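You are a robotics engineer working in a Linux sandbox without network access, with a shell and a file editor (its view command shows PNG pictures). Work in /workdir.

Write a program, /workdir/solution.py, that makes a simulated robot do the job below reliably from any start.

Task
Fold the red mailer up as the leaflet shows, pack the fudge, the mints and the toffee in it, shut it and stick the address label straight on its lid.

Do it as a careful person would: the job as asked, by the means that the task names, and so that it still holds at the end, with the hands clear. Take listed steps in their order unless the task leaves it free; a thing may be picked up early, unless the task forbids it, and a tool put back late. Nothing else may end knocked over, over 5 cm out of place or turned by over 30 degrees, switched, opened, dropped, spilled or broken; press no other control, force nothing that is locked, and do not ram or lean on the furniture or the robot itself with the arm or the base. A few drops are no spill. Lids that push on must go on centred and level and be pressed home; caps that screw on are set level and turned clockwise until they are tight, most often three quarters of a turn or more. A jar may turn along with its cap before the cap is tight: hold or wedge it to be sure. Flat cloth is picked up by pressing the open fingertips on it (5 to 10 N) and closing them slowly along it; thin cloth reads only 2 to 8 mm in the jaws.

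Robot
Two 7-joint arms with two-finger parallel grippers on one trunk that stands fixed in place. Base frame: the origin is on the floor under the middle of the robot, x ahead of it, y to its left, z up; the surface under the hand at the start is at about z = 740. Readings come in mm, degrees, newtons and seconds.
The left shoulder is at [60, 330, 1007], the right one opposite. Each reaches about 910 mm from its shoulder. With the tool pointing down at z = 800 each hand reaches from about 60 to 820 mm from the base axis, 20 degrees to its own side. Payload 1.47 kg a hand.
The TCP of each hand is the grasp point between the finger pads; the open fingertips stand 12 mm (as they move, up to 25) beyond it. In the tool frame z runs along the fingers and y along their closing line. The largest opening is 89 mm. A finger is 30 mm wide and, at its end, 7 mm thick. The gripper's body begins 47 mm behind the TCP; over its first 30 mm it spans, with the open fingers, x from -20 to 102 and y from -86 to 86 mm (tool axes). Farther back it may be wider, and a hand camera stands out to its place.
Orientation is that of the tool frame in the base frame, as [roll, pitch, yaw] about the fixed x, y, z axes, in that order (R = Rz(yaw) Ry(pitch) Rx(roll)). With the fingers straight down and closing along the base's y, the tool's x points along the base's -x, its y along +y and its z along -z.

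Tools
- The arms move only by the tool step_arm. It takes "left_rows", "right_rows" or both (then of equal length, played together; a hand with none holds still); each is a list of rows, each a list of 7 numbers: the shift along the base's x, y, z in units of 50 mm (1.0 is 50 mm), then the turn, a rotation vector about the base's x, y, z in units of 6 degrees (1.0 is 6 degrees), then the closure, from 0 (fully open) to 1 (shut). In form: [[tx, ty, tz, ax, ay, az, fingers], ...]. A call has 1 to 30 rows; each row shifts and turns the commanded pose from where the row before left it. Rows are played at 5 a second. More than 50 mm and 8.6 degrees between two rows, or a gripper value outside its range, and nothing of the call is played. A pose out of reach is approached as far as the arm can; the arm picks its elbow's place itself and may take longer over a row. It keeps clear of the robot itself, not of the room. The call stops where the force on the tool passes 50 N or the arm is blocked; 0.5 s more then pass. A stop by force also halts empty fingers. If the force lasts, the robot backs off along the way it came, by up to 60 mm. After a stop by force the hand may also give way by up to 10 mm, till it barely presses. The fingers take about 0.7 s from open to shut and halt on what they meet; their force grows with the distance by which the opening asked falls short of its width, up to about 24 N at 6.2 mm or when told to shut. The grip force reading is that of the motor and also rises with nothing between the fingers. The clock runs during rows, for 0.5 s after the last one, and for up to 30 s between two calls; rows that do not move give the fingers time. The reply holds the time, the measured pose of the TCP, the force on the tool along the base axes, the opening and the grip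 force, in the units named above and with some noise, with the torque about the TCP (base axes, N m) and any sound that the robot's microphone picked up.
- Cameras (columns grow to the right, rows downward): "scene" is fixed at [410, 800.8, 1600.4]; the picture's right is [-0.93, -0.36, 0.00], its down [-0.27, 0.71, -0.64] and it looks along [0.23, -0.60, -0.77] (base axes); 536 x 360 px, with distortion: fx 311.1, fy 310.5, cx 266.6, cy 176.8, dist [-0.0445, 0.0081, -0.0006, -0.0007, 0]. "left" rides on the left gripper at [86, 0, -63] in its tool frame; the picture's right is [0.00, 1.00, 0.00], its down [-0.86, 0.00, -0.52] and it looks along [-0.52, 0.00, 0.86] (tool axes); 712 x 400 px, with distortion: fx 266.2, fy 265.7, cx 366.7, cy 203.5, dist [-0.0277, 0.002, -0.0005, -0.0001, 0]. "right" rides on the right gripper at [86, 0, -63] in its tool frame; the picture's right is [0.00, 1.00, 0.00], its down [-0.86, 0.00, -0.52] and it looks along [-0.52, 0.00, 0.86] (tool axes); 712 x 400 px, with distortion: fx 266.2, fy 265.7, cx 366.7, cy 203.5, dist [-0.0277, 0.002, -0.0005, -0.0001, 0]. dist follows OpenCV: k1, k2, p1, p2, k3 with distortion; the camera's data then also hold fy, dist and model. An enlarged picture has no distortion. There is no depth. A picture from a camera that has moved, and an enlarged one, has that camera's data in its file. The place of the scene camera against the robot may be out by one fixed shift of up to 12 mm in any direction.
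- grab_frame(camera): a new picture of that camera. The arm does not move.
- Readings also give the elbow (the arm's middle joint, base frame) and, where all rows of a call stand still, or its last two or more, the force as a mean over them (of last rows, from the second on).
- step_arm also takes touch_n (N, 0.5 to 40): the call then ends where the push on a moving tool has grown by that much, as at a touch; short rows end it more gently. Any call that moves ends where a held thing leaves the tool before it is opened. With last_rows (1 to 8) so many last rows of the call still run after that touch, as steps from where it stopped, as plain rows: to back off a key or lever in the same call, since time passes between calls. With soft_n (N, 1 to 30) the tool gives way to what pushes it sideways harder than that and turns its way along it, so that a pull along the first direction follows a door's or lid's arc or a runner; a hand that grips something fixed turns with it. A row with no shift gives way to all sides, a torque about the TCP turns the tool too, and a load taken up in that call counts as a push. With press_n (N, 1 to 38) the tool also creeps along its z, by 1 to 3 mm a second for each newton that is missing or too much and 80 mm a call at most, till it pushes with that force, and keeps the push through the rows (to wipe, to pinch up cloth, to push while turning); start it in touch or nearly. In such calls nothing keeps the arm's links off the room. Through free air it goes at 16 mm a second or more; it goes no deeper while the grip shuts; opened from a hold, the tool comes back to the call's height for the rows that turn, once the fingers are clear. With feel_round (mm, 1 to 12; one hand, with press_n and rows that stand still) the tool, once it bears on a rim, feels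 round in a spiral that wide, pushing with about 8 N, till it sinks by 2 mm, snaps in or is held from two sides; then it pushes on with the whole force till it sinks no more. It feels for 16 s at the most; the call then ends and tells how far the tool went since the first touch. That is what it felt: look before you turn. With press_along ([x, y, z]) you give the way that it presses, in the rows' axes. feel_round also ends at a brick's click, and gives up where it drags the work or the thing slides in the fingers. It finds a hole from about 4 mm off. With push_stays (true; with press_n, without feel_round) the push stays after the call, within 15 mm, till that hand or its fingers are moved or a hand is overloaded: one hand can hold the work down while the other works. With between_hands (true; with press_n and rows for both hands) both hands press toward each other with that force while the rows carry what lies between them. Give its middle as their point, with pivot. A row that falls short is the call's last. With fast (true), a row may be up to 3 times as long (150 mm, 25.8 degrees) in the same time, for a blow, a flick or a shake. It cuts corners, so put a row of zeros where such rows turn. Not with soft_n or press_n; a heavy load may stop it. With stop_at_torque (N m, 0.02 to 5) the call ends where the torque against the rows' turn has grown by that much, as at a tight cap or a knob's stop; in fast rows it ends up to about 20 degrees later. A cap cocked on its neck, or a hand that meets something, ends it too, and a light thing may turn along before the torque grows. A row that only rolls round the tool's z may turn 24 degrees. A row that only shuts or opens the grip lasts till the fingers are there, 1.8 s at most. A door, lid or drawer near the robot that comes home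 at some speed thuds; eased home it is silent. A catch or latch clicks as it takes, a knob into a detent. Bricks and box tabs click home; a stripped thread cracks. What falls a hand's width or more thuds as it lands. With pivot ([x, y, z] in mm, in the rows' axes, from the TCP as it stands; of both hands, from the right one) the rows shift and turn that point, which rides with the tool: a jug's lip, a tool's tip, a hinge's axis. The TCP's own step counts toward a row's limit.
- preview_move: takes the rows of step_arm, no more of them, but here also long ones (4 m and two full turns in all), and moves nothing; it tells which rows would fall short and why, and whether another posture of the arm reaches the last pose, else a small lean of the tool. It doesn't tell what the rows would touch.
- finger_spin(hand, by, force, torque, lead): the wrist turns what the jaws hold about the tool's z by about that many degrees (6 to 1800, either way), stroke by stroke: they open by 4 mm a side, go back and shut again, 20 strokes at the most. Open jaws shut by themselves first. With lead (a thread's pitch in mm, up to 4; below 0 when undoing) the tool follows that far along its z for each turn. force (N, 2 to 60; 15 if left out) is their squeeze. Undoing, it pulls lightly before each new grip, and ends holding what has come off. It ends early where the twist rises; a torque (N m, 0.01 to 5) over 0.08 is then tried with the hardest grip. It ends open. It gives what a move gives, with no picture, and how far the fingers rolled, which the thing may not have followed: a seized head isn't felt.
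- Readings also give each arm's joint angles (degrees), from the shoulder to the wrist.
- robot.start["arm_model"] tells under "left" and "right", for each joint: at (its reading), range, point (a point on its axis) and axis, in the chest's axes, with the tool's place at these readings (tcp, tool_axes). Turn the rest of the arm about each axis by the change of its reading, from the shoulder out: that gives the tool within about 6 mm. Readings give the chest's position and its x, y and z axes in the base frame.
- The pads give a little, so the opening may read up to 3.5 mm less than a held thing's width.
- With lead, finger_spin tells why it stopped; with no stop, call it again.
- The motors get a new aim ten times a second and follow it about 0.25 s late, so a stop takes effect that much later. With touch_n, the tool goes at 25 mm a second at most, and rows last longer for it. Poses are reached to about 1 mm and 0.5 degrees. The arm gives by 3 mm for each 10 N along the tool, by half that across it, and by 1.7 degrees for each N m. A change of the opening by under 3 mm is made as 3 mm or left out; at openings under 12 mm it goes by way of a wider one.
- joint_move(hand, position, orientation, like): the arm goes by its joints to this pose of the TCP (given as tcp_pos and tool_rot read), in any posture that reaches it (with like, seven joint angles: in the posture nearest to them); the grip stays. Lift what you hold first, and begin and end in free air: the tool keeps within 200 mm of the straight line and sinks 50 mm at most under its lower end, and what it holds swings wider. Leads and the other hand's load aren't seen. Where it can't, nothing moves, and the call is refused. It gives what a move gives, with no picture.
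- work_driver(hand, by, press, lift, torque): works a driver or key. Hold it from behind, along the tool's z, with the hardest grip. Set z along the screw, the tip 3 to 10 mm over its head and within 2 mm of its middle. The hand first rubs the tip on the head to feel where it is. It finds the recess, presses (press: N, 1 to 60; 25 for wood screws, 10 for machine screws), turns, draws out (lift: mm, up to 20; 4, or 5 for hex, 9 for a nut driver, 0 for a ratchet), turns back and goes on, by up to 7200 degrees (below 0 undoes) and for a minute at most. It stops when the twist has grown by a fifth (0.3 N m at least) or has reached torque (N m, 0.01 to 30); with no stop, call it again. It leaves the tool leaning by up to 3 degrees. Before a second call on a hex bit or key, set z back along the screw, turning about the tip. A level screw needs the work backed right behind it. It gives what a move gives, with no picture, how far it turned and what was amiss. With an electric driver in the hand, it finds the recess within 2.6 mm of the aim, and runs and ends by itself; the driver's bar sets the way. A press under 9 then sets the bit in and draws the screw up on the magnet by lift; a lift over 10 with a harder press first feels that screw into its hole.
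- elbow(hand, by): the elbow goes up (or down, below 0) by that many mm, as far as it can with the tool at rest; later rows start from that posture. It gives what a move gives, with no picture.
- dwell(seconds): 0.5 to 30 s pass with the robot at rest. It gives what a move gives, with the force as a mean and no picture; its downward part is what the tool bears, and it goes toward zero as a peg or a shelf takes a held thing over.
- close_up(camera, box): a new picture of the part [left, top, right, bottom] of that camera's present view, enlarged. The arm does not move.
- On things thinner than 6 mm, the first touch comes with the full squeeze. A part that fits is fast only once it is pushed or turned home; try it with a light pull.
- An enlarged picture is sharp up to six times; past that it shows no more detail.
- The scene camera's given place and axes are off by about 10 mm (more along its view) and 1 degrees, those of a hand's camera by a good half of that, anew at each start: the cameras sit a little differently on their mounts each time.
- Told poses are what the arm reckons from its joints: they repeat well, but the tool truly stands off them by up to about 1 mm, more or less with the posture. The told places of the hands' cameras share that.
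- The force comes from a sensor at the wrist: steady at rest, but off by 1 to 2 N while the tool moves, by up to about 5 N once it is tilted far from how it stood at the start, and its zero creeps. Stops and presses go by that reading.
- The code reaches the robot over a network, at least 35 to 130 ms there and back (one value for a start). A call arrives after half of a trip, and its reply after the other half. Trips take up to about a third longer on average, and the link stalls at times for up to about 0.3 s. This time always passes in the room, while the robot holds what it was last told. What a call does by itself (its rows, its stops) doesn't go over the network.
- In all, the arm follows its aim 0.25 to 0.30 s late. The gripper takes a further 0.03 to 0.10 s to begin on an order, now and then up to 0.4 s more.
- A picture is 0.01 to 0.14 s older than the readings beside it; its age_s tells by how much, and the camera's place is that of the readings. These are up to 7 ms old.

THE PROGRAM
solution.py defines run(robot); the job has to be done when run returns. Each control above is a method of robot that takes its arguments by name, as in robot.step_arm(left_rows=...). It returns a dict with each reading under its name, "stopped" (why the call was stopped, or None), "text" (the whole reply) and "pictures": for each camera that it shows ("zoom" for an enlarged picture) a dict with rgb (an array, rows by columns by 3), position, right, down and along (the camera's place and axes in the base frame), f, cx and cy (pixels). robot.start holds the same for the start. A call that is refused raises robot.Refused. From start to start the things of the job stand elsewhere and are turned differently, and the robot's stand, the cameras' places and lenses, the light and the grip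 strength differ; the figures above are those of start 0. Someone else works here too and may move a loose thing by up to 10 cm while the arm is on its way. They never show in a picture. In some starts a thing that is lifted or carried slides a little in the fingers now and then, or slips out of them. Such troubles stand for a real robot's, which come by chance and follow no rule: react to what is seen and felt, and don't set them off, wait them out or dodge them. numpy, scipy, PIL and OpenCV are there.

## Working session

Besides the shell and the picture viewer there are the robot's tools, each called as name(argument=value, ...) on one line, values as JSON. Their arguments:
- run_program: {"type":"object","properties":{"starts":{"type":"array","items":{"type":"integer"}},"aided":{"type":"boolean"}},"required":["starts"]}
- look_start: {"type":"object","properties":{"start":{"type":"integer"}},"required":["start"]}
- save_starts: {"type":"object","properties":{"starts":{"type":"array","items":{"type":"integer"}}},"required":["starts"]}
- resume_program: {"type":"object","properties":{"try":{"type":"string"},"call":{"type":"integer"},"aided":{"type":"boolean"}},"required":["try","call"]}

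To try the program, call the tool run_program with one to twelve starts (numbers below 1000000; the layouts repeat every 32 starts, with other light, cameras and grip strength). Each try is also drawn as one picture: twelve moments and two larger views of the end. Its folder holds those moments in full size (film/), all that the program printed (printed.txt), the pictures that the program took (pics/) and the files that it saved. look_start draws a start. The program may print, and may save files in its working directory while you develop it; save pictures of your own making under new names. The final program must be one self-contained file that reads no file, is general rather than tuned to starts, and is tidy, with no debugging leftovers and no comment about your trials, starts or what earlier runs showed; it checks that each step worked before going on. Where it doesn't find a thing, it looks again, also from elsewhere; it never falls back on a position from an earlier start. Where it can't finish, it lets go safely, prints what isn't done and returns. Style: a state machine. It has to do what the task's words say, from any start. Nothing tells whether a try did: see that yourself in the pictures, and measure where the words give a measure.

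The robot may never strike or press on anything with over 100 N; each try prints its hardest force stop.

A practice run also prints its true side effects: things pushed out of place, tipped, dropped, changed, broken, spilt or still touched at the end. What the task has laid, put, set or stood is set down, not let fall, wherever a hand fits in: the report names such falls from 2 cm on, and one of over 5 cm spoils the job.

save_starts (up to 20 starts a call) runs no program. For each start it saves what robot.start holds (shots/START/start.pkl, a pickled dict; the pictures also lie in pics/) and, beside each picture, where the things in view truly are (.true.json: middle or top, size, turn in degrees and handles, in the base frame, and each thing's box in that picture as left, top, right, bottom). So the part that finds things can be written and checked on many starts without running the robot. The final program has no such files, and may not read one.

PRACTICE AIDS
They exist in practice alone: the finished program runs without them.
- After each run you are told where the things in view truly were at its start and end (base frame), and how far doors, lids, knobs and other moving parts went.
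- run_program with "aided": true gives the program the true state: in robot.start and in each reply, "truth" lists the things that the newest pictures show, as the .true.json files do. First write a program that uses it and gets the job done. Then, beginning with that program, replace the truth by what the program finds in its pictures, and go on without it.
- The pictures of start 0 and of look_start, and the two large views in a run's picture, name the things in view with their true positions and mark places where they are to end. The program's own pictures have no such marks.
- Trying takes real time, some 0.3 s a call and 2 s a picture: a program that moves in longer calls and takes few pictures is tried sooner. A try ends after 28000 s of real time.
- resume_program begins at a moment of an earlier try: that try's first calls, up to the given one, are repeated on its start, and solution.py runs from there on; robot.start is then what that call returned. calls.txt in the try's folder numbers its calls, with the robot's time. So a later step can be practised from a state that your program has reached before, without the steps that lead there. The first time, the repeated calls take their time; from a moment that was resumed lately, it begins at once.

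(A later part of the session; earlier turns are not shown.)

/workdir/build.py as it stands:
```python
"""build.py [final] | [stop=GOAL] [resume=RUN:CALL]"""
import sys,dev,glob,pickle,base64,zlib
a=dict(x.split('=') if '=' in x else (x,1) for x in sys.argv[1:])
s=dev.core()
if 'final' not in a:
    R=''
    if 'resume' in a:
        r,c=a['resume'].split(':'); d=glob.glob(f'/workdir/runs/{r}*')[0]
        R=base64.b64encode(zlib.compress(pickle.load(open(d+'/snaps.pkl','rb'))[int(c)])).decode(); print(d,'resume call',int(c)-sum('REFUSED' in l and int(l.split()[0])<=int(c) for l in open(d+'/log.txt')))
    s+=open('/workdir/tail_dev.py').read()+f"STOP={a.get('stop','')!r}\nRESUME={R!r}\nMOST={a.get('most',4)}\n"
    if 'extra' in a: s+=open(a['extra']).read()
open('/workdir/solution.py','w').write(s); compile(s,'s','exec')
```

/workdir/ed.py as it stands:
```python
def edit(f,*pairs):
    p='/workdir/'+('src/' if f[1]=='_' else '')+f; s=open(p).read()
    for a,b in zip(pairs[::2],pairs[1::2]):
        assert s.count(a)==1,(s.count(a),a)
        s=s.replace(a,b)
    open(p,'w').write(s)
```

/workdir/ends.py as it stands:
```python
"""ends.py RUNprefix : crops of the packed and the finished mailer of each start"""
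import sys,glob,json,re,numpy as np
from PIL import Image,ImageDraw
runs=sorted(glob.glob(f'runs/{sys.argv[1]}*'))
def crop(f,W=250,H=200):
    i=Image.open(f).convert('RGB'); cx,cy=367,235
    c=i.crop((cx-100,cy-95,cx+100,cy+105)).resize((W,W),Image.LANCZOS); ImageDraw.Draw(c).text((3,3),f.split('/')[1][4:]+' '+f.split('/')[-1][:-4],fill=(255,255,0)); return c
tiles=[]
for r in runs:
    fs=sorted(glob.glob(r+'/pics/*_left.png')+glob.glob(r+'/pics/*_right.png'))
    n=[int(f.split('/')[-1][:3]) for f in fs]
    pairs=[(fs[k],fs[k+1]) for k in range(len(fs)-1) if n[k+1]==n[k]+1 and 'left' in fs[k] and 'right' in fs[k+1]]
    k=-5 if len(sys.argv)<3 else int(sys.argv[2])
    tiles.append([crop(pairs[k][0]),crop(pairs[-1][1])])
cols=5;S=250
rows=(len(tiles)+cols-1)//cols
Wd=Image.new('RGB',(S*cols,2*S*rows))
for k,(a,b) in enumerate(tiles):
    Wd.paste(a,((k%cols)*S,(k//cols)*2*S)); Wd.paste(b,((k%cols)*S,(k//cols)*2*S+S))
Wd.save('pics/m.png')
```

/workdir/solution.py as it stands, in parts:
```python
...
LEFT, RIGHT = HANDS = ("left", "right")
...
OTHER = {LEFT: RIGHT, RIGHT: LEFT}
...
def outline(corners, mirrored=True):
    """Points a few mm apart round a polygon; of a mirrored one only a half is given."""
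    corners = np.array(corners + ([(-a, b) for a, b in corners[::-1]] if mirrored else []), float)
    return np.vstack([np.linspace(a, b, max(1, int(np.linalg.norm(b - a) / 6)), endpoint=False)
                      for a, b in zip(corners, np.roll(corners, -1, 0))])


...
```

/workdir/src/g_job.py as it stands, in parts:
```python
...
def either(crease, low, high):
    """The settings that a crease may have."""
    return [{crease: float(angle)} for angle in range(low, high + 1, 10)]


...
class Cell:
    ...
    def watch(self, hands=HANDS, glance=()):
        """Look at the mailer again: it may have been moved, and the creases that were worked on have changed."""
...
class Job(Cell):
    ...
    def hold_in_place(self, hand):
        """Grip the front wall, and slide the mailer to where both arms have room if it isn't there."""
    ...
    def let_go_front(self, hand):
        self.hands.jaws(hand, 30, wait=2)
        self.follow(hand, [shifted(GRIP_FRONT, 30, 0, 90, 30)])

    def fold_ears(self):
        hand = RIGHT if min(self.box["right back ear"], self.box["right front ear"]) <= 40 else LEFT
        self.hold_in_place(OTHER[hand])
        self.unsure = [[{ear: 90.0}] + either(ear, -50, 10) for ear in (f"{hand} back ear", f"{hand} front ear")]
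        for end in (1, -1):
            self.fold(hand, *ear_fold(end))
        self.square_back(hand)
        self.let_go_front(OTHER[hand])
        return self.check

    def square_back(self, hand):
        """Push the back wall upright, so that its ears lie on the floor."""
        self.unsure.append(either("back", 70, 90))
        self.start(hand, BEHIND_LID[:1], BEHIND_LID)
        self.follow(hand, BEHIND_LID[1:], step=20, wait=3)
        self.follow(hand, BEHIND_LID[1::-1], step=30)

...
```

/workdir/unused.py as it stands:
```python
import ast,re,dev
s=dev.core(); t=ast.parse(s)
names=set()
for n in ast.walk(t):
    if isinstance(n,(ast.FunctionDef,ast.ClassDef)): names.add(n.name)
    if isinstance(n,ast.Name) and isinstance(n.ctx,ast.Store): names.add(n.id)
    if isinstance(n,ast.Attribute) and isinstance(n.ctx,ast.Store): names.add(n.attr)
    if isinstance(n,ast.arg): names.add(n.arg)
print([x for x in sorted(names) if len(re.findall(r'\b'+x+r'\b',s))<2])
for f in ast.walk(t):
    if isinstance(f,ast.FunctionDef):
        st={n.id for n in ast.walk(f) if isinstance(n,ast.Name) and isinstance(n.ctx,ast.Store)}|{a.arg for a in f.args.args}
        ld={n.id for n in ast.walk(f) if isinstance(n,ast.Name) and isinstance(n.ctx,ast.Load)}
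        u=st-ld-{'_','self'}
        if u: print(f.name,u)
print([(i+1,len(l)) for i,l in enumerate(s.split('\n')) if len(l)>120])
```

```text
The mailer is packed, shut and labelled.
end 392 910.1

start 400: the program ran to its end; ended at 1051 s after 461 calls; force stops 0; side effects: none; picture: runs/095_start400/film.png
truly, at the start (base frame, mm): red mailer middle [419.0, -148.0, 741.0], turned -72.0 degrees; fudge middle [394.0, 202.0, 749.0], turned -99.0 degrees; red mailer inside top [423.0, -147.0, 743.0], turned -72.0 degrees; mints middle [502.0, 236.0, 749.0], turned 74.0 degrees; toffee middle [326.0, -427.0, 749.0], turned 114.0 degrees; address label middle [422.0, -437.0, 810.0], turned -85.0 degrees; red mailer left back ear middle [463.0, -2.0, 741.0], turned to 0.0 degrees (shut 90.0, open 0.0); red mailer left inner wall middle [359.0, 39.0, 741.0], turned to 0.0 degrees (shut 90.0, open 0.0); red mailer left lid wing middle [552.0, 13.0, 741.0], turned to 0.0 degrees (shut 90.0, open 0.0); red mailer left wall top middle [369.0, 9.0, 741.0], turned to 0.0 degrees (shut 90.0, open 0.0); red mailer left outer wall middle [379.0, -22.0, 741.0], turned to -0.0 degrees (shut 90.0, open 0.0); label stand middle [431.0, -436.0, 775.0], turned -85.0 degrees; red mailer right wall top middle [469.0, -306.0, 741.0], turned to 0.0 degrees (shut 90.0, open 0.0); red mailer back wall middle [503.0, -122.0, 741.0], turned to -0.0 degrees (shut 90.0, open 0.0); red mailer right inner wall middle [479.0, -336.0, 741.0], turned to 0.0 degrees (shut 90.0, open 0.0); red mailer right front ear middle [375.0, -295.0, 741.0], turned to -0.0 degrees (shut 90.0, open 0.0)
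truly, at the end (base frame, mm): address label middle [452.0, 0.0, 799.0], turned -93.0 degrees; red mailer left wall top middle [453.0, 125.0, 800.0], turned to 89.5 degrees (shut 90.0, open 0.0); red mailer left outer wall middle [453.0, 128.0, 771.0], turned to 89.5 degrees (shut 90.0, open 0.0); red mailer left lid wing middle [453.0, 116.0, 776.0], turned to 91.7 degrees (shut 90.0, open 0.0); red mailer right wall top middle [445.0, -76.0, 800.0], turned to 89.8 degrees (shut 90.0, open 0.0); label stand middle [431.0, -436.0, 775.0], turned -85.0 degrees; red mailer left inner wall middle [453.0, 121.0, 771.0], turned to 89.8 degrees (shut 90.0, open 0.0); red mailer right outer wall middle [445.0, -79.0, 771.0], turned to 89.5 degrees (shut 90.0, open 0.0); red mailer right lid wing middle [446.0, -68.0, 776.0], turned to 90.1 degrees (shut 90.0, open 0.0); red mailer right inner wall middle [445.0, -72.0, 771.0], turned to 89.4 degrees (shut 90.0, open 0.0); red mailer lid middle [450.0, 24.0, 797.0], turned to 91.5 degrees (shut 90.0, open 0.0); red mailer front wall middle [390.0, 27.0, 770.0], turned to 89.4 degrees (shut 90.0, open 0.0); red mailer back wall middle [508.0, 22.0, 771.0], turned to 90.8 degrees (shut 90.0, open 0.0); mailer leaflet middle [735.0, 240.0, 873.0], turned -80.0 degrees
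truly, parts that move: red mailer left back ear turns from 90 (shut) to 0 (open) degrees: 0 at the start, -42.8 to 166.3 on the way, 89.5 at the end; red mailer left inner wall turns from 90 (shut) to 0 (open) degrees: 0 at the start, 0 to 100.4 on the way, 89.8 at the end; red mailer left lid wing turns from 90 (shut) to 0 (open) degrees: 0 at the start, 0 to 172 on the way, 91.7 at the end; red mailer left wall top turns from 90 (shut) to 0 (open) degrees: 0 at the start, -0.5 to 89.8 on the way, 89.5 at the end; red mailer left outer wall turns from 90 (shut) to 0 (open) degrees: -0 at the start, -0.1 to 90.6 on the way, 89.5 at the end; red mailer right wall top turns from 90 (shut) to 0 (open) degrees: 0 at the start, 0 to 95.2 on the way, 89.8 at the end; red mailer back wall turns from 90 (shut) to 0 (open) degrees: -0 at the start, -1 to 154 on the way, 90.8 at the end; red mailer right inner wall turns from 90 (shut) to 0 (open) degrees: 0 at the start, 0 to 109.9 on the way, 89.4 at the end
0 0s survey
11 16s clear_table
22 44s clear_table
33 63s clear_table
33 63s place_blank
     met[99, 98, 97, 97] (356,-1,-89)
67 113s lift_lid
     met[90] (354,-0,-87) back=43
81 154s crease_back
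     met[95] (350,-1,-89) back=86 Lbe=-21 Rbe=-21
100 204s crease_front
     met[91] (348,1,-92) front=84 Lfe=-36 Rfe=-35
119 255s fold_ears
     met[82, 94] (448,30,-90) Rfe=90 Rbe=90
147 325s fold_ears
     met[90] (449,30,-91) Lfe=22 Lbe=89
170 385s fold_ears
     met[89] (450,30,-91)
193 446s fold_ears
     met[93] (451,28,-92) Lfe=91
216 506s fold_side
     met[88] (453,27,-92) Louter=90 Ltop=86 Linner=94
247 576s fold_side
     met[82] (454,28,-92) front=90 Router=90 Rtop=86 Rinner=94
282 652s pack
     met[86] (454,28,-92)
301 691s pack
312 707s pack
     met[85] (454,28,-92)
336 751s pack
     met[84] (454,28,-92)
355 788s fold_wing
     met[79] (456,28,-92) Rwing=74
371 828s fold_wing
     met[76] (457,28,-93) Lwing=69
387 869s fold_wing
     met[79] (460,28,-93) Lwing=90
403 910s shut_lid
     met[95] (450,29,-93) lid=88 flap=88
423 964s stick_label
     met[98] (450,27,-93)
457 1038s check_label
     met[88] (449,25,-93)
The mailer is packed, shut and labelled.
end 461 1051.4

start 417: the program ran to its end; ended at 866 s after 390 calls; force stops 0; side effects: none; picture: runs/095_start417/film.png
truly, at the start (base frame, mm): red mailer middle [462.0, -130.0, 741.0], turned -127.0 degrees; fudge middle [385.0, 335.0, 749.0], turned -103.0 degrees; red mailer inside top [466.0, -132.0, 743.0], turned -127.0 degrees; mints middle [342.0, 212.0, 749.0], turned -90.0 degrees; toffee middle [461.0, -408.0, 749.0], turned 131.0 degrees; address label middle [575.0, -445.0, 810.0], turned -104.0 degrees; label stand middle [584.0, -448.0, 775.0], turned -104.0 degrees; red mailer right lid wing middle [535.0, -326.0, 741.0], turned to 0.0 degrees (shut 90.0, open 0.0); red mailer right back ear middle [456.0, -282.0, 741.0], turned to 0.0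 degrees (shut 90.0, open 0.0); red mailer lid middle [602.0, -234.0, 741.0], turned to -0.0 degrees (shut 90.0, open 0.0); red mailer tuck flap middle [668.0, -284.0, 741.0], turned to -0.0 degrees (shut 90.0, open 0.0); red mailer back wall middle [533.0, -183.0, 741.0], turned to -0.0 degrees (shut 90.0, open 0.0); red mailer right wall top middle [363.0, -261.0, 741.0], turned to 0.0 degrees (shut 90.0, open 0.0); red mailer right outer wall middle [383.0, -236.0, 741.0], turned to -0.0 degrees (shut 90.0, open 0.0); red mailer right inner wall middle [344.0, -287.0, 741.0], turned to 0.0 degrees (shut 90.0, open 0.0); red mailer left front ear middle [469.0, 23.0, 741.0], turned to -0.0 degrees (shut 90.0, open 0.0)
truly, at the end (base frame, mm): address label middle [347.0, -24.0, 799.0], turned -93.0 degrees; red mailer left wall top middle [348.0, 101.0, 800.0], turned to 89.4 degrees (shut 90.0, open 0.0); red mailer right wall top middle [339.0, -99.0, 800.0], turned to 89.0 degrees (shut 90.0, open 0.0); mailer leaflet middle [636.0, 344.0, 873.0], turned -109.0 degrees; red mailer left outer wall middle [348.0, 104.0, 771.0], turned to 89.5 degrees (shut 90.0, open 0.0); red mailer left lid wing middle [348.0, 93.0, 776.0], turned to 89.2 degrees (shut 90.0, open 0.0); red mailer right outer wall middle [339.0, -103.0, 771.0], turned to 89.5 degrees (shut 90.0, open 0.0); red mailer left inner wall middle [348.0, 97.0, 771.0], turned to 89.9 degrees (shut 90.0, open 0.0); red mailer right lid wing middle [340.0, -91.0, 776.0], turned to 90.1 degrees (shut 90.0, open 0.0); red mailer right inner wall middle [339.0, -96.0, 771.0], turned to 90.3 degrees (shut 90.0, open 0.0); label stand middle [584.0, -448.0, 775.0], turned -104.0 degrees; red mailer lid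 middle [344.0, 1.0, 797.0], turned to 91.5 degrees (shut 90.0, open 0.0); red mailer back wall middle [402.0, -2.0, 771.0], turned to 90.8 degrees (shut 90.0, open 0.0); red mailer front wall middle [284.0, 3.0, 770.0], turned to 89.4 degrees (shut 90.0, open 0.0)
truly, parts that move: red mailer right lid wing turns from 90 (shut) to 0 (open) degrees: 0 at the start, 0 to 172 on the way, 90.1 at the end; red mailer right back ear turns from 90 (shut) to 0 (open) degrees: 0 at the start, -39.1 to 167.4 on the way, 89.5 at the end; red mailer lid turns from 90 (shut) to 0 (open) degrees: -0 at the start, -0.5 to 91.5 on the way, 91.5 at the end; red mailer tuck flap turns from 90 (shut) to 0 (open) degrees: -0 at the start, -1.2 to 99.5 on the way, 88 at the end; red mailer back wall turns from 90 (shut) to 0 (open) degrees: -0 at the start, -1.4 to 152.6 on the way, 90.8 at the end; red mailer right wall top turns from 90 (shut) to 0 (open) degrees: 0 at the start, 0 to 95.2 on the way, 89 at the end; red mailer right outer wall turns from 90 (shut) to 0 (open) degrees: -0 at the start, -0 to 90.4 on the way, 89.5 at the end; red mailer right inner wall turns from 90 (shut) to 0 (open) degrees: 0 at the start, 0 to 109.5 on the way, 90.3 at the end
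0 0s survey
11 18s clear_table
22 45s clear_table
33 63s clear_table
33 63s place_blank
     met[96, 98, 99, 98, 98] (356,-21,-92)
72 119s lift_lid
     met[93] (353,-20,-91) back=43
86 160s crease_back
     met[97] (346,-20,-94) back=86 Lbe=-18 Rbe=-17
101 198s crease_front
     met[95] (346,-18,-96) front=85 Lfe=-36 Rfe=-35
122 254s fold_ears
     met[84, 95] (352,0,-90) Rfe=90 Rbe=90
152 327s fold_ears
     met[92] (353,-1,-91) Lfe=90 Lbe=90
179 396s fold_side
     met[89] (353,-2,-91) Louter=90 Ltop=86 Linner=94
207 458s fold_side
     met[83] (353,-1,-91) Router=90 Rtop=86 Rinner=94
244 537s pack
     met[85] (352,-2,-91)
263 575s pack
     met[83] (353,-0,-91)
287 619s pack
     met[84] (353,-0,-92)
306 656s fold_wing
     met[79] (355,-0,-92) Rwing=91
322 696s fold_wing
     met[82] (357,1,-92) Lwing=90
338 738s shut_lid
     met[95] (348,1,-93) front=91 lid=90 flap=74
356 785s stick_label
     met[98] (348,-1,-93) back=91
386 854s check_label
     met[95] (344,0,-93)
The mailer is packed, shut and labelled.
end 390 866.4

start 438: the program ran to its end; ended at 901 s after 393 calls; force stops 0; side effects: none; picture: runs/095_start438/film.png
truly, at the start (base frame, mm): red mailer middle [420.0, -77.0, 741.0], turned -100.0 degrees; fudge middle [493.0, 241.0, 749.0], turned -95.0 degrees; red mailer inside top [424.0, -78.0, 743.0], turned -100.0 degrees; mints middle [580.0, 128.0, 749.0], turned 26.0 degrees; toffee middle [427.0, -437.0, 749.0], turned 97.0 degrees; address label middle [512.0, -435.0, 810.0], turned -88.0 degrees; red mailer left outer wall middle [443.0, 53.0, 741.0], turned to -0.0 degrees (shut 90.0, open 0.0); red mailer left wall top middle [449.0, 85.0, 741.0], turned to 0.0 degrees (shut 90.0, open 0.0); red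 mailer left inner wall middle [455.0, 116.0, 741.0], turned to 0.0 degrees (shut 90.0, open 0.0); red mailer left back ear middle [528.0, 32.0, 741.0], turned to 0.0 degrees (shut 90.0, open 0.0); red mailer left front ear middle [357.0, 62.0, 741.0], turned to -0.0 degrees (shut 90.0, open 0.0); red mailer right wall top middle [392.0, -240.0, 741.0], turned to 0.0 degrees (shut 90.0, open 0.0); red mailer right inner wall middle [386.0, -271.0, 741.0], turned to 0.0 degrees (shut 90.0, open 0.0); red mailer back wall middle [507.0, -93.0, 741.0], turned to -0.0 degrees (shut 90.0, open 0.0); red mailer right outer wall middle [397.0, -208.0, 741.0], turned to -0.0 degrees (shut 90.0, open 0.0); red mailer left lid wing middle [613.0, 4.0, 741.0], turned to 0.0 degrees (shut 90.0, open 0.0)
truly, at the end (base frame, mm): address label middle [405.0, -23.0, 799.0], turned -89.0 degrees; red mailer left wall top middle [400.0, 99.0, 800.0], turned to 86.8 degrees (shut 90.0, open 0.0); red mailer right wall top middle [406.0, -101.0, 800.0], turned to 89.4 degrees (shut 90.0, open 0.0); red mailer left outer wall middle [400.0, 102.0, 771.0], turned to 89.5 degrees (shut 90.0, open 0.0); red mailer right outer wall middle [406.0, -105.0, 771.0], turned to 89.5 degrees (shut 90.0, open 0.0); red mailer left lid wing middle [401.0, 91.0, 776.0], turned to 90.0 degrees (shut 90.0, open 0.0); red mailer right lid wing middle [406.0, -93.0, 776.0], turned to 90.2 degrees (shut 90.0, open 0.0); red mailer left inner wall middle [400.0, 95.0, 771.0], turned to 92.5 degrees (shut 90.0, open 0.0); red mailer right inner wall middle [406.0, -98.0, 771.0], turned to 89.9 degrees (shut 90.0, open 0.0); label stand middle [521.0, -435.0, 775.0], turned -88.0 degrees; red mailer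 lid middle [404.0, -1.0, 797.0], turned to 91.5 degrees (shut 90.0, open 0.0); red mailer front wall middle [344.0, -3.0, 770.0], turned to 89.4 degrees (shut 90.0, open 0.0); red mailer back wall middle [462.0, 0.0, 771.0], turned to 90.8 degrees (shut 90.0, open 0.0)
truly, parts that move: red mailer left outer wall turns from 90 (shut) to 0 (open) degrees: -0 at the start, -0 to 90.4 on the way, 89.5 at the end; red mailer left wall top turns from 90 (shut) to 0 (open) degrees: 0 at the start, 0 to 87.8 on the way, 86.8 at the end; red mailer left inner wall turns from 90 (shut) to 0 (open) degrees: 0 at the start, 0 to 106.6 on the way, 92.5 at the end; red mailer left back ear turns from 90 (shut) to 0 (open) degrees: 0 at the start, -40.6 to 165.8 on the way, 89.5 at the end; red mailer left front ear turns from 90 (shut) to 0 (open) degrees: -0 at the start, -75.6 to 172 on the way, 89.5 at the end; red mailer right wall top turns from 90 (shut) to 0 (open) degrees: 0 at the start, -0.5 to 95.3 on the way, 89.4 at the end; red mailer right inner wall turns from 90 (shut) to 0 (open) degrees: 0 at the start, 0 to 109.6 on the way, 89.9 at the end; red mailer back wall turns from 90 (shut) to 0 (open) degrees: -0 at the start, -0.5 to 153.1 on the way, 90.8 at the end
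0 0s survey
9 10s clear_table
20 38s clear_table
31 55s clear_table
31 55s place_blank
     met[98, 98, 98, 99] (351,-1,-91)
61 98s lift_lid
     met[89] (346,-2,-92) back=43
75 139s crease_back
     met[95] (338,-0,-90) back=86 Lbe=-18 Rbe=-20
94 190s crease_front
     met[95] (335,2,-93) front=85 Lfe=-36 Rfe=-36
115 244s fold_ears
     met[68, 91] (408,1,-90) Rfe=90 Rbe=90
143 318s fold_ears
     met[86] (410,1,-90) Lfe=90 Lbe=90
166 382s fold_side
     met[83] (411,-0,-90) Louter=90 Ltop=86 Linner=94
199 461s fold_side
     met[86] (410,0,-90) Router=90 Rtop=86 Rinner=94
234 540s pack
     met[89] (411,-0,-90)
253 580s pack
264 597s pack
     met[87] (411,0,-90)
288 644s pack
     met[88] (411,-0,-90)
307 684s fold_wing
     met[88] (414,-0,-90) Rwing=95
323 725s fold_wing
     met[89] (416,-0,-90) Lwing=96
339 767s shut_lid
     met[96] (407,-0,-89) front=91 lid=89 flap=73
359 820s stick_label
     met[96] (406,-2,-89)
389 889s check_label
     met[81] (403,-1,-88)
The mailer is packed, shut and labelled.
end 393 901.1
```

```bash
cd /workdir; python3 ends.py 095; cp pics/m.png pics/m095.png; grep -n "pick" runs/095_start467/log.txt | cut -c1-260 | sed -n 9,20p; grep -n "pick" runs/095_start442/log.txt | cut -c1-260| sed -n 9,20p; grep -c . runs/095_start400/log.txt; awk '$1>=147 && $1<=216' runs/095_start400/log.txt | grep "fold:" | cut -c1-200
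```

```text
277:277 610s step_ pack:1708 pick:1637 |l [-288.  155.   30.] F[-0.  0.  1.] g69.9
278:278 612s step_ pack:1708 pick:1638 |l [-287.  156.   11.] F[-0.  1.  2.] g70.5 q[ 128 -66 -107 108 -81  66 -100]
291:291 657s step_ pack:1708 pick:1637 |l [-212.  165.   30.] F[-0. -0.  1.] g69.5
292:292 658s step_ pack:1708 pick:1638 |l [-212.  165.    6.] F[-0. -0.  1.] g69.5
293:293 660s step_ pack:1708 pick:1640 jaws:308 |l [-212.  165.    6.] F[-0. -0.  1.] g48.5
294:294 661s step_ pack:1708 pick:1641 jaws:308 |l [-212.  165.    7.] F[-0. -0.  1.] g48.1
276:276 630s step_ pack:1708 pick:1637 |l [-157.  239.   30.] F[-1.  0.  1.] g69.6
277:277 631s step_ pack:1708 pick:1638 |l [-157.  238.    5.] F[-0.  0.  1.] g69.6
278:278 632s step_ pack:1708 pick:1640 jaws:308 |l [-157.  239.    5.] F[-1.  0.  0.] g47.6
279:279 634s step_ pack:1708 pick:1641 jaws:308 |l [-158.  238.    5.] F[-1.  0.  1.] g0.0
280:280 635s step_ pack:1708 pick:1643 jaws:308 |l [-157.  239.    5.] F[-1.  0.  0.] g70.0
289:289 662s step_ pack:1708 pick:1637 |l [-228.  204.   29.] F[-1.  0.  0.] g69.2
290:290 664s step_ pack:1708 pick:1638 |l [-228.  204.    5.] F[-0.  0.  1.] g69.2
291:291 665s step_ pack:1708 pick:1640 jaws:308 |l [-229.  204.    5.] F[-0.  0.  0.] g48.0
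292:292 666s step_ pack:1708 pick:1641 jaws:308 |l [-228.  205.    6.] F[-0.  0.  0.] g48.0
461
151 337s step_ fold_ears:1544 fold:1293 start:1249 bring:333 |l [-230.  -59.  320.] F[-1. -0.  0.] g88.9
152 342s joint fold_ears:1544 fold:1293 start:1249 bring:334 repose:344 |l [-230.  -59.  320.] F[ 0. -0.  0.] g88.9
153 344s step_ fold_ears:1544 fold:1293 start:1249 bring:337 |l [-144.  117.  123.] F[-0. -0.  0.] g0.0
154 346s step_ fold_ears:1544 fold:1293 start:1251 |l [-99. 112.  12.] F[-0. -1.  0.] g0.0
155 351s step_ fold_ears:1544 fold:1294 |l [-67.  42.  15.] F[-0. -1.  0.] g0.0
156 355s step_ fold_ears:1544 fold:1295 |l [-161.   -3.   99.] F[ 0. -0.  0.] g0.0
157 356s step_ fold_ears:1544 fold:1293 start:1249 bring:337 |l [-116. -103.   86.] F[ 0. -0.  0.] g0.0
158 358s step_ fold_ears:1544 fold:1293 start:1251 |l [ -96. -103.   13.] F[ 0. -0.  0.] g0.0
159 363s step_ fold_ears:1544 fold:1294 |l [-65. -40.  12.] F[-2.  2. -0.] g0.0
160 366s step_ fold_ears:1544 fold:1295 |l [-164.  -27.   98.] F[-0. -0.  1.] g0.0
174 396s step_ fold_ears:1544 fold:1293 start:1249 bring:333 |l [-229.  -61.  321.] F[-1.  0.  0.] g88.9
175 402s joint fold_ears:1544 fold:1293 start:1249 bring:334 repose:344 |l [-229.  -61.  321.] F[0. 0. 1.] g88.9
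176 405s step_ fold_ears:1544 fold:1293 start:1249 bring:337 |l [-144.  116.  122.] F[-0. -0.  0.] g0.0
177 406s step_ fold_ears:1544 fold:1293 start:1251 |l [-99. 112.  13.] F[-1.  0.  0.] g0.0
178 412s step_ fold_ears:1544 fold:1294 |l [-67.  42.  16.] F[-0. -1.  0.] g0.0
179 415s step_ fold_ears:1544 fold:1295 |l [-161.   -4.   99.] F[ 0. -0.  0.] g0.0
180 417s step_ fold_ears:1544 fold:1293 start:1249 bring:337 |l [-116. -103.   88.] F[-0. -0.  1.] g0.0
181 418s step_ fold_ears:1544 fold:1293 start:1251 |l [ -96. -103.   11.] F[ 0. -0.  1.] g0.0
182 423s step_ fold_ears:1544 fold:1294 |l [-65. -40.  11.] F[-2.  2.  0.] g0.0
183 426s step_ fold_ears:1544 fold:1295 |l [-164.  -26.   97.] F[ 0. -0.  1.] g0.0
197 457s step_ fold_ears:1544 fold:1293 start:1249 bring:333 |l [-229.  -64.  320.] F[-0.  0.  1.] g88.4
198 463s joint fold_ears:1544 fold:1293 start:1249 bring:334 repose:344 |l [-229.  -64.  320.] F[0. 0. 0.] g88.4
199 466s step_ fold_ears:1544 fold:1293 start:1249 bring:337 |l [-144.  117.  122.] F[-0. -0.  0.] g0.0
200 467s step_ fold_ears:1544 fold:1293 start:1251 |l [-100.  112.   12.] F[ 0. -0.  0.] g0.0
201 472s step_ fold_ears:1544 fold:1294 |l [-67.  42.  15.] F[-0. -1.  1.] g0.0
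202 476s step_ fold_ears:1544 fold:1295 |l [-161.   -3.  100.] F[-0. -0.  0.] g0.0
203 478s step_ fold_ears:1544 fold:1293 start:1249 bring:337 |l [-116. -103.   87.] F[ 0. -0.  0.] g0.0
204 479s step_ fold_ears:1544 fold:1293 start:1251 |l [ -96. -103.   13.] F[-0.  0.  1.] g0.0
205 484s step_ fold_ears:1544 fold:1294 |l [-65. -39.  13.] F[-2.  4.  1.] g0.0
206 487s step_ fold_ears:1544 fold:1295 |l [-163.  -28.   98.] F[-0.  0.  0.] g0.0
```

View /workdir/pics/m095.png

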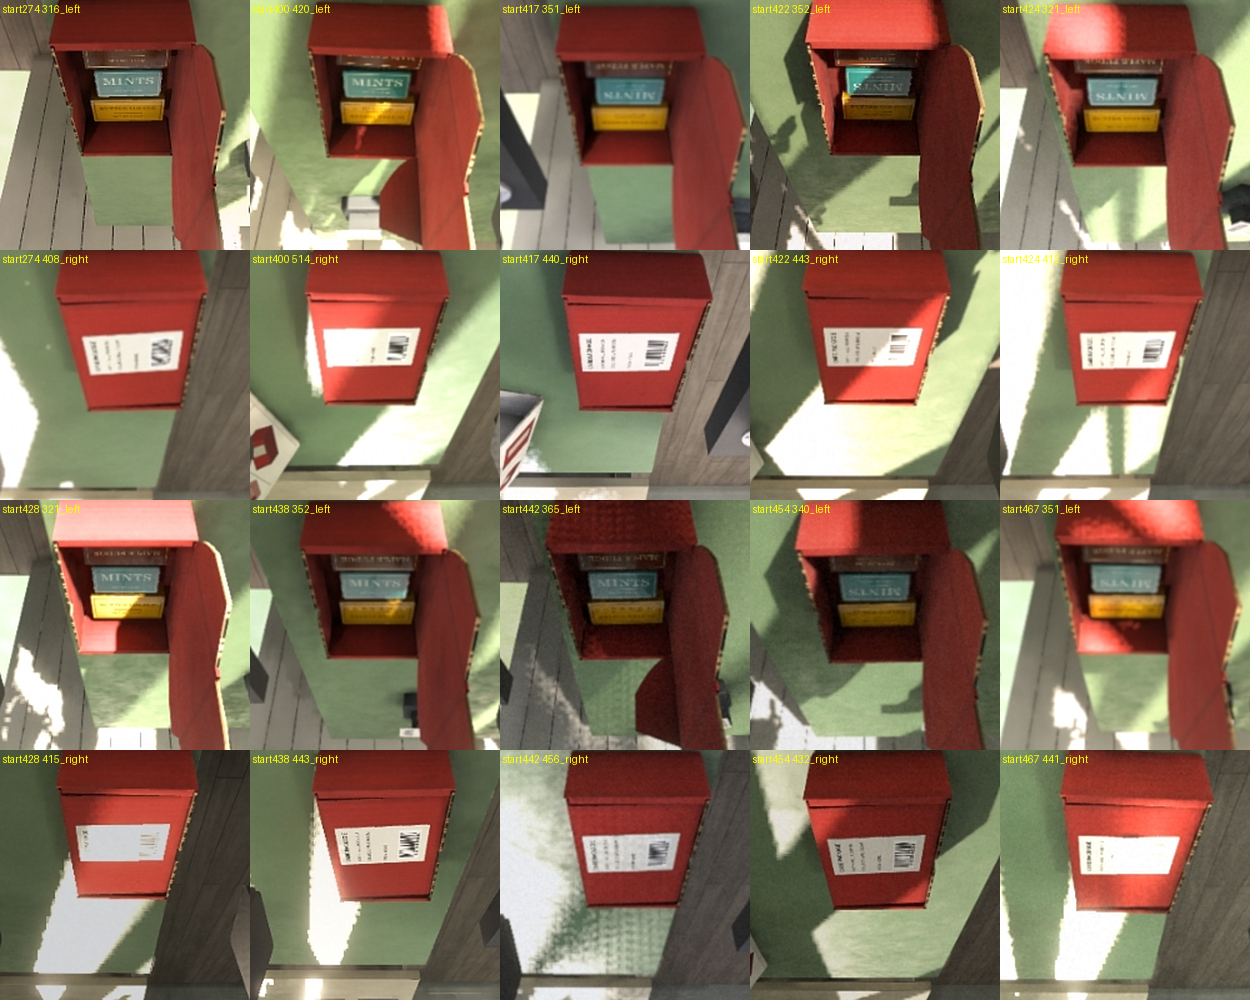

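```bash
cd /workdir; awk '$1>=160 && $1<=170' runs/095_start400/log.txt | cut -c1-120; ls runs/095_start400/pics/*.png | xargs -n1 basename | tr '\n' ' ' | cut -c1-900; grep -n "def ear_fold" -A22 src/e_paths.py
```

```text
160 366s step_ fold_ears:1544 fold:1295 |l [-164.  -27.   98.] F[-0. -0.  1.] g0.0
161 368s step_ fold_ears:1545 square_back:1552 start:1249 bring:337 |l [-190.  121.  135.] F[-0.  0.  0.] g0.0
162 371s step_ fold_ears:1545 square_back:1553 |l [-85.  63. 116.] F[-1.  2.  2.] g0.0
163 372s step_ fold_ears:1545 square_back:1554 |l [-189.  119.  136.] F[-0. -0.  1.] g0.0
164 374s step_ fold_ears:1546 let_go_front:1536 jaws:308 |r [ 50. -59.  20.] F[-0.  0. -0.] g29.9
165 375s step_ fold_ears:1546 let_go_front:1537 |r [ 81. -59. 111.] F[-0.  0.  0.] g29.9
166 377s step_ check:1390 watch:1185 look:1172 bring:333 |l [-229.  -60.  320.] F[-0. -0.  0.] g0.0
167 383s joint check:1390 watch:1185 look:1172 bring:334 repose:344 |l [-230.  -59.  320.] F[0. 0. 1.] g0.0
168 385s step_ check:1390 watch:1185 look:1172 bring:337 |l [-190.    0.  210.] F[0. 0. 0.] g88.9 |r [191.  -0. 211.] F[
169 385s grab_ check:1390 watch:1185 look:1173 view:1166 left
170 385s grab_ check:1390 watch:1185 look:1173 view:1166 right
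000_left.png 000_right.png 000_scene.png 002_left.png 003_right.png 008_left.png 009_right.png 012_left.png 013_right.png 016_left.png 027_left.png 030_left.png 041_left.png 044_left.png 045_right.png 060_left.png 061_right.png 071_left.png 072_right.png 082_left.png 083_right.png 101_left.png 102_right.png 124_left.png 125_right.png 146_left.png 147_right.png 157_right.png 179_left.png 180_right.png 205_left.png 206_right.png 230_left.png 231_right.png 256_left.png 257_right.png 285_left.png 289_left.png 290_right.png 322_right.png 326_left.png 327_right.png 332_left.png 342_left.png 346_left.png 347_right.png 350_right.png 359_right.png 363_right.png 374_right.png 383_left.png 384_right.png 388_left.png 399_left.png 403_left.png 404_right.png 420_left.png 421_right.png 437_left.png 438_right.png 454_left.png 455_right.png 475_left.png 476_right.png 480_right.png 488_right.png 490_left.
89:def ear_fold(end):
90-    """The way to an ear, its fold far past square so that it stays square, and the way off it."""
91-    first, last = on_ear(end, -55 if end > 0 else -62), on_ear(end, 80)
92-    approach = [shifted(first, 45, 5, 110), shifted(first, 20, 5, 15)] if end > 0 else [shifted(first, 20, 0, 75)]
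93-    return (approach + [first], [on_ear(end, angle) for angle in (*range(-30, 170, 15), 176)],
94-            [on_ear(end, angle) for angle in (160, 140, 120, 100, 80)]
95-            + [shifted(last, 25, 0, 10), shifted(last, 45, -30 if end > 0 else 0, 85)])
96-
97-
98-def wing_fold():
99-    """The same for a wing of the upright lid."""
100-    def on_wing(angle):
101-        return shifted(on_ear(1, angle), -8.3, -1, 105)
102-
103-    first, last = on_wing(-35), on_wing(75)
104-    return ([shifted(first, 45, 5, 20), first],
105-            [on_wing(angle) for angle in (*range(-20, 170, 15), 176)],
106-            [on_wing(angle) for angle in (160, 140, 120, 100, 75)] + [shifted(last, 25), shifted(last, 60, -20, 20)])
107-
108-
109-BEHIND_LID = [at(u, v, z, tool(-90, 45)) for u, v, z in ((190, 120, 135), (85, 120, 115), (85, 63, 115))]
110-
111-
```

```bash
cd /workdir; python3 - <<'E'
from PIL import Image
fs=['205_left','206_right','230_left','231_right','256_left','257_right']
out=Image.new('RGB',(1400,1050))
for i,f in enumerate(fs): out.paste(Image.open(f'runs/095_start400/pics/{f}.png').convert('RGB').crop((150,0,600,225)).resize((700,350)),(i%2*700,i//2*350))
out.save('pics/t.png')
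E
```

```text
(no output)
```

View /workdir/pics/t.png

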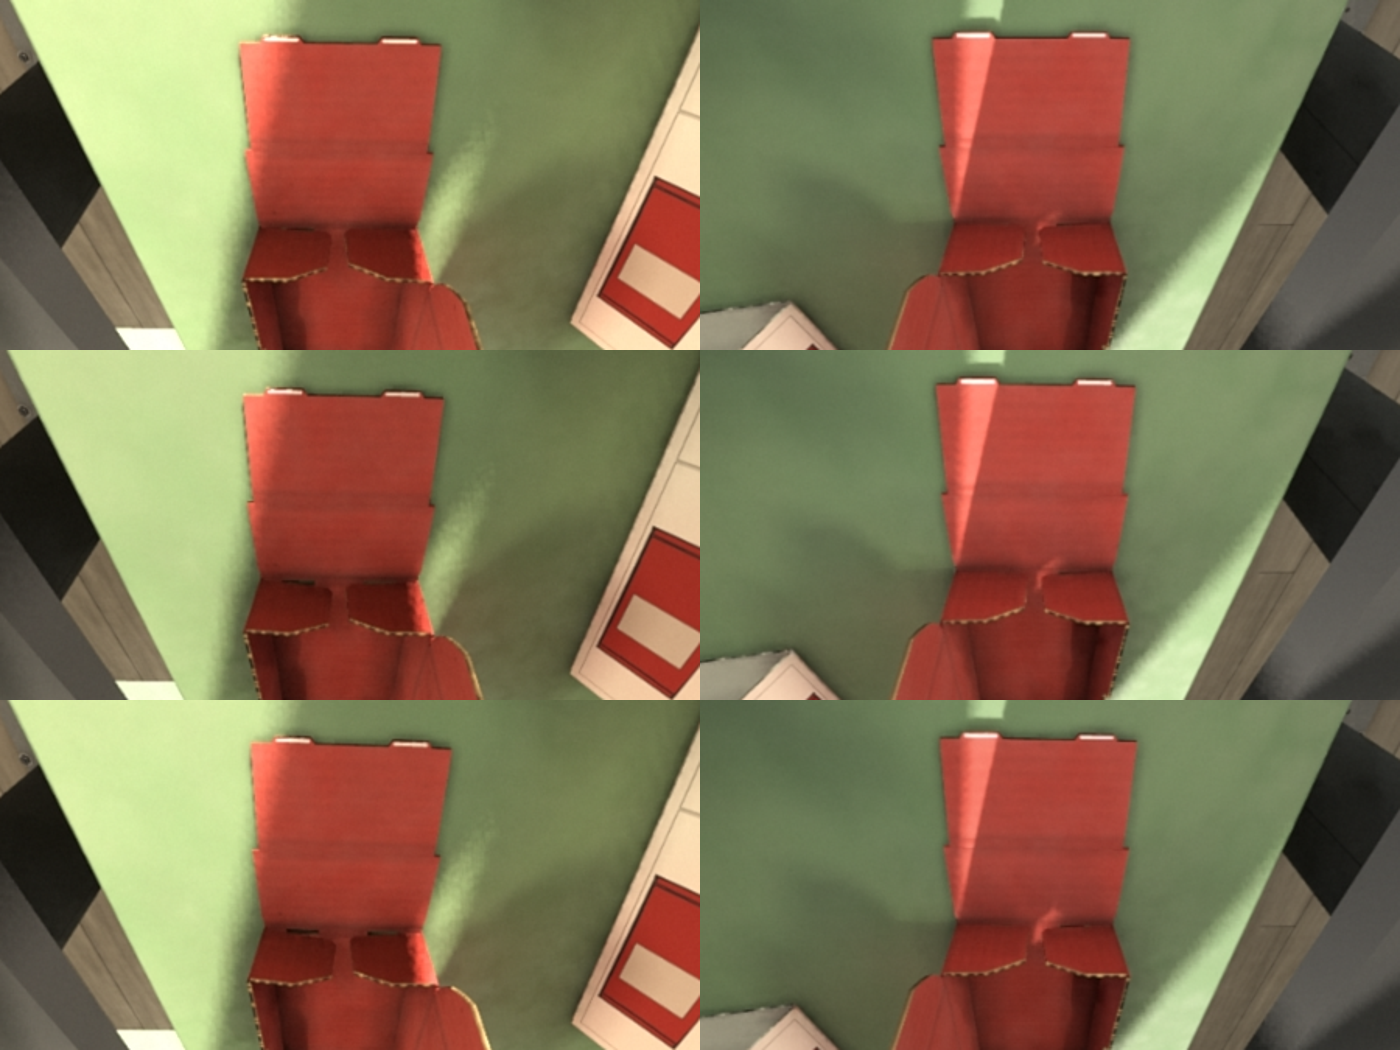

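```bash
cd /workdir; PYTHONPATH=. python3 - <<'E'
from ed import edit
edit('g_job.py',
'''    def fold_ears(self):
        hand = RIGHT if min(self.box["right back ear"], self.box["right front ear"]) <= 40 else LEFT
        self.hold_in_place(OTHER[hand])
        self.unsure = [[{ear: 90.0}] + either(ear, -50, 10) for ear in (f"{hand} back ear", f"{hand} front ear")]
''','''    def fold_ears(self):
        """An ear counts as folded once it no longer stands out of the mailer's outline."""
        hand = RIGHT if min(self.box["right back ear"], self.box["right front ear"]) <= 40 else LEFT
        ears = f"{hand} back ear", f"{hand} front ear"
        self.hold_in_place(OTHER[hand])
        self.unsure = [[{ear: 90.0}] + either(ear, -50, 10) for ear in ears]
''',
'''        self.square_back(hand)
        self.let_go_front(OTHER[hand])
        return self.check
''','''        self.square_back(hand)
        self.let_go_front(OTHER[hand])
        self.watch()
        self.box.update({ear: 90.0 for ear in ears if self.box[ear] > 18})
        return self.decide
''')
E
python3 unused.py; python3 build.py most=12; timeout 500 python3 dry.py 3 22 2>&1 | tail -4; python3 build.py final; cp solution.py final_096.py; wc -l solution.py; awk 'length>120' solution.py | wc -l; grep -n -i "open(\|pickle\|truth\|start [0-9]\|trial\b" solution.py | head; python3 -m pyflakes solution.py 2>&1 | head; diff final_089.py solution.py | grep -c '^[<>]'
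```

```text
['__call__']
[]
The mailer is packed, shut and labelled.
3 calls 254 clock 692 reposes 22 B 513 40 {'pack:rroom': 3} 14s
The mailer is packed, shut and labelled.
22 calls 269 clock 733 reposes 28 B 410 0 {'pack:rroom': 0} 17s
1815 solution.py
0
536:    def misses(trial):
537:        faces = faces_of({**state, **dict(zip(names, trial))})
581:                    for trial in ({**state, name: state[name] + sign * step * scale} for sign in (1, -1)):
582:                        score = self(trial)
584:                            state, best = trial, score
647:            state = max((match.climb(trial, dict.fromkeys(settings[0], 8), 1, 60) for trial in likely), key=match)
python3.13: No module named pyflakes
31
```

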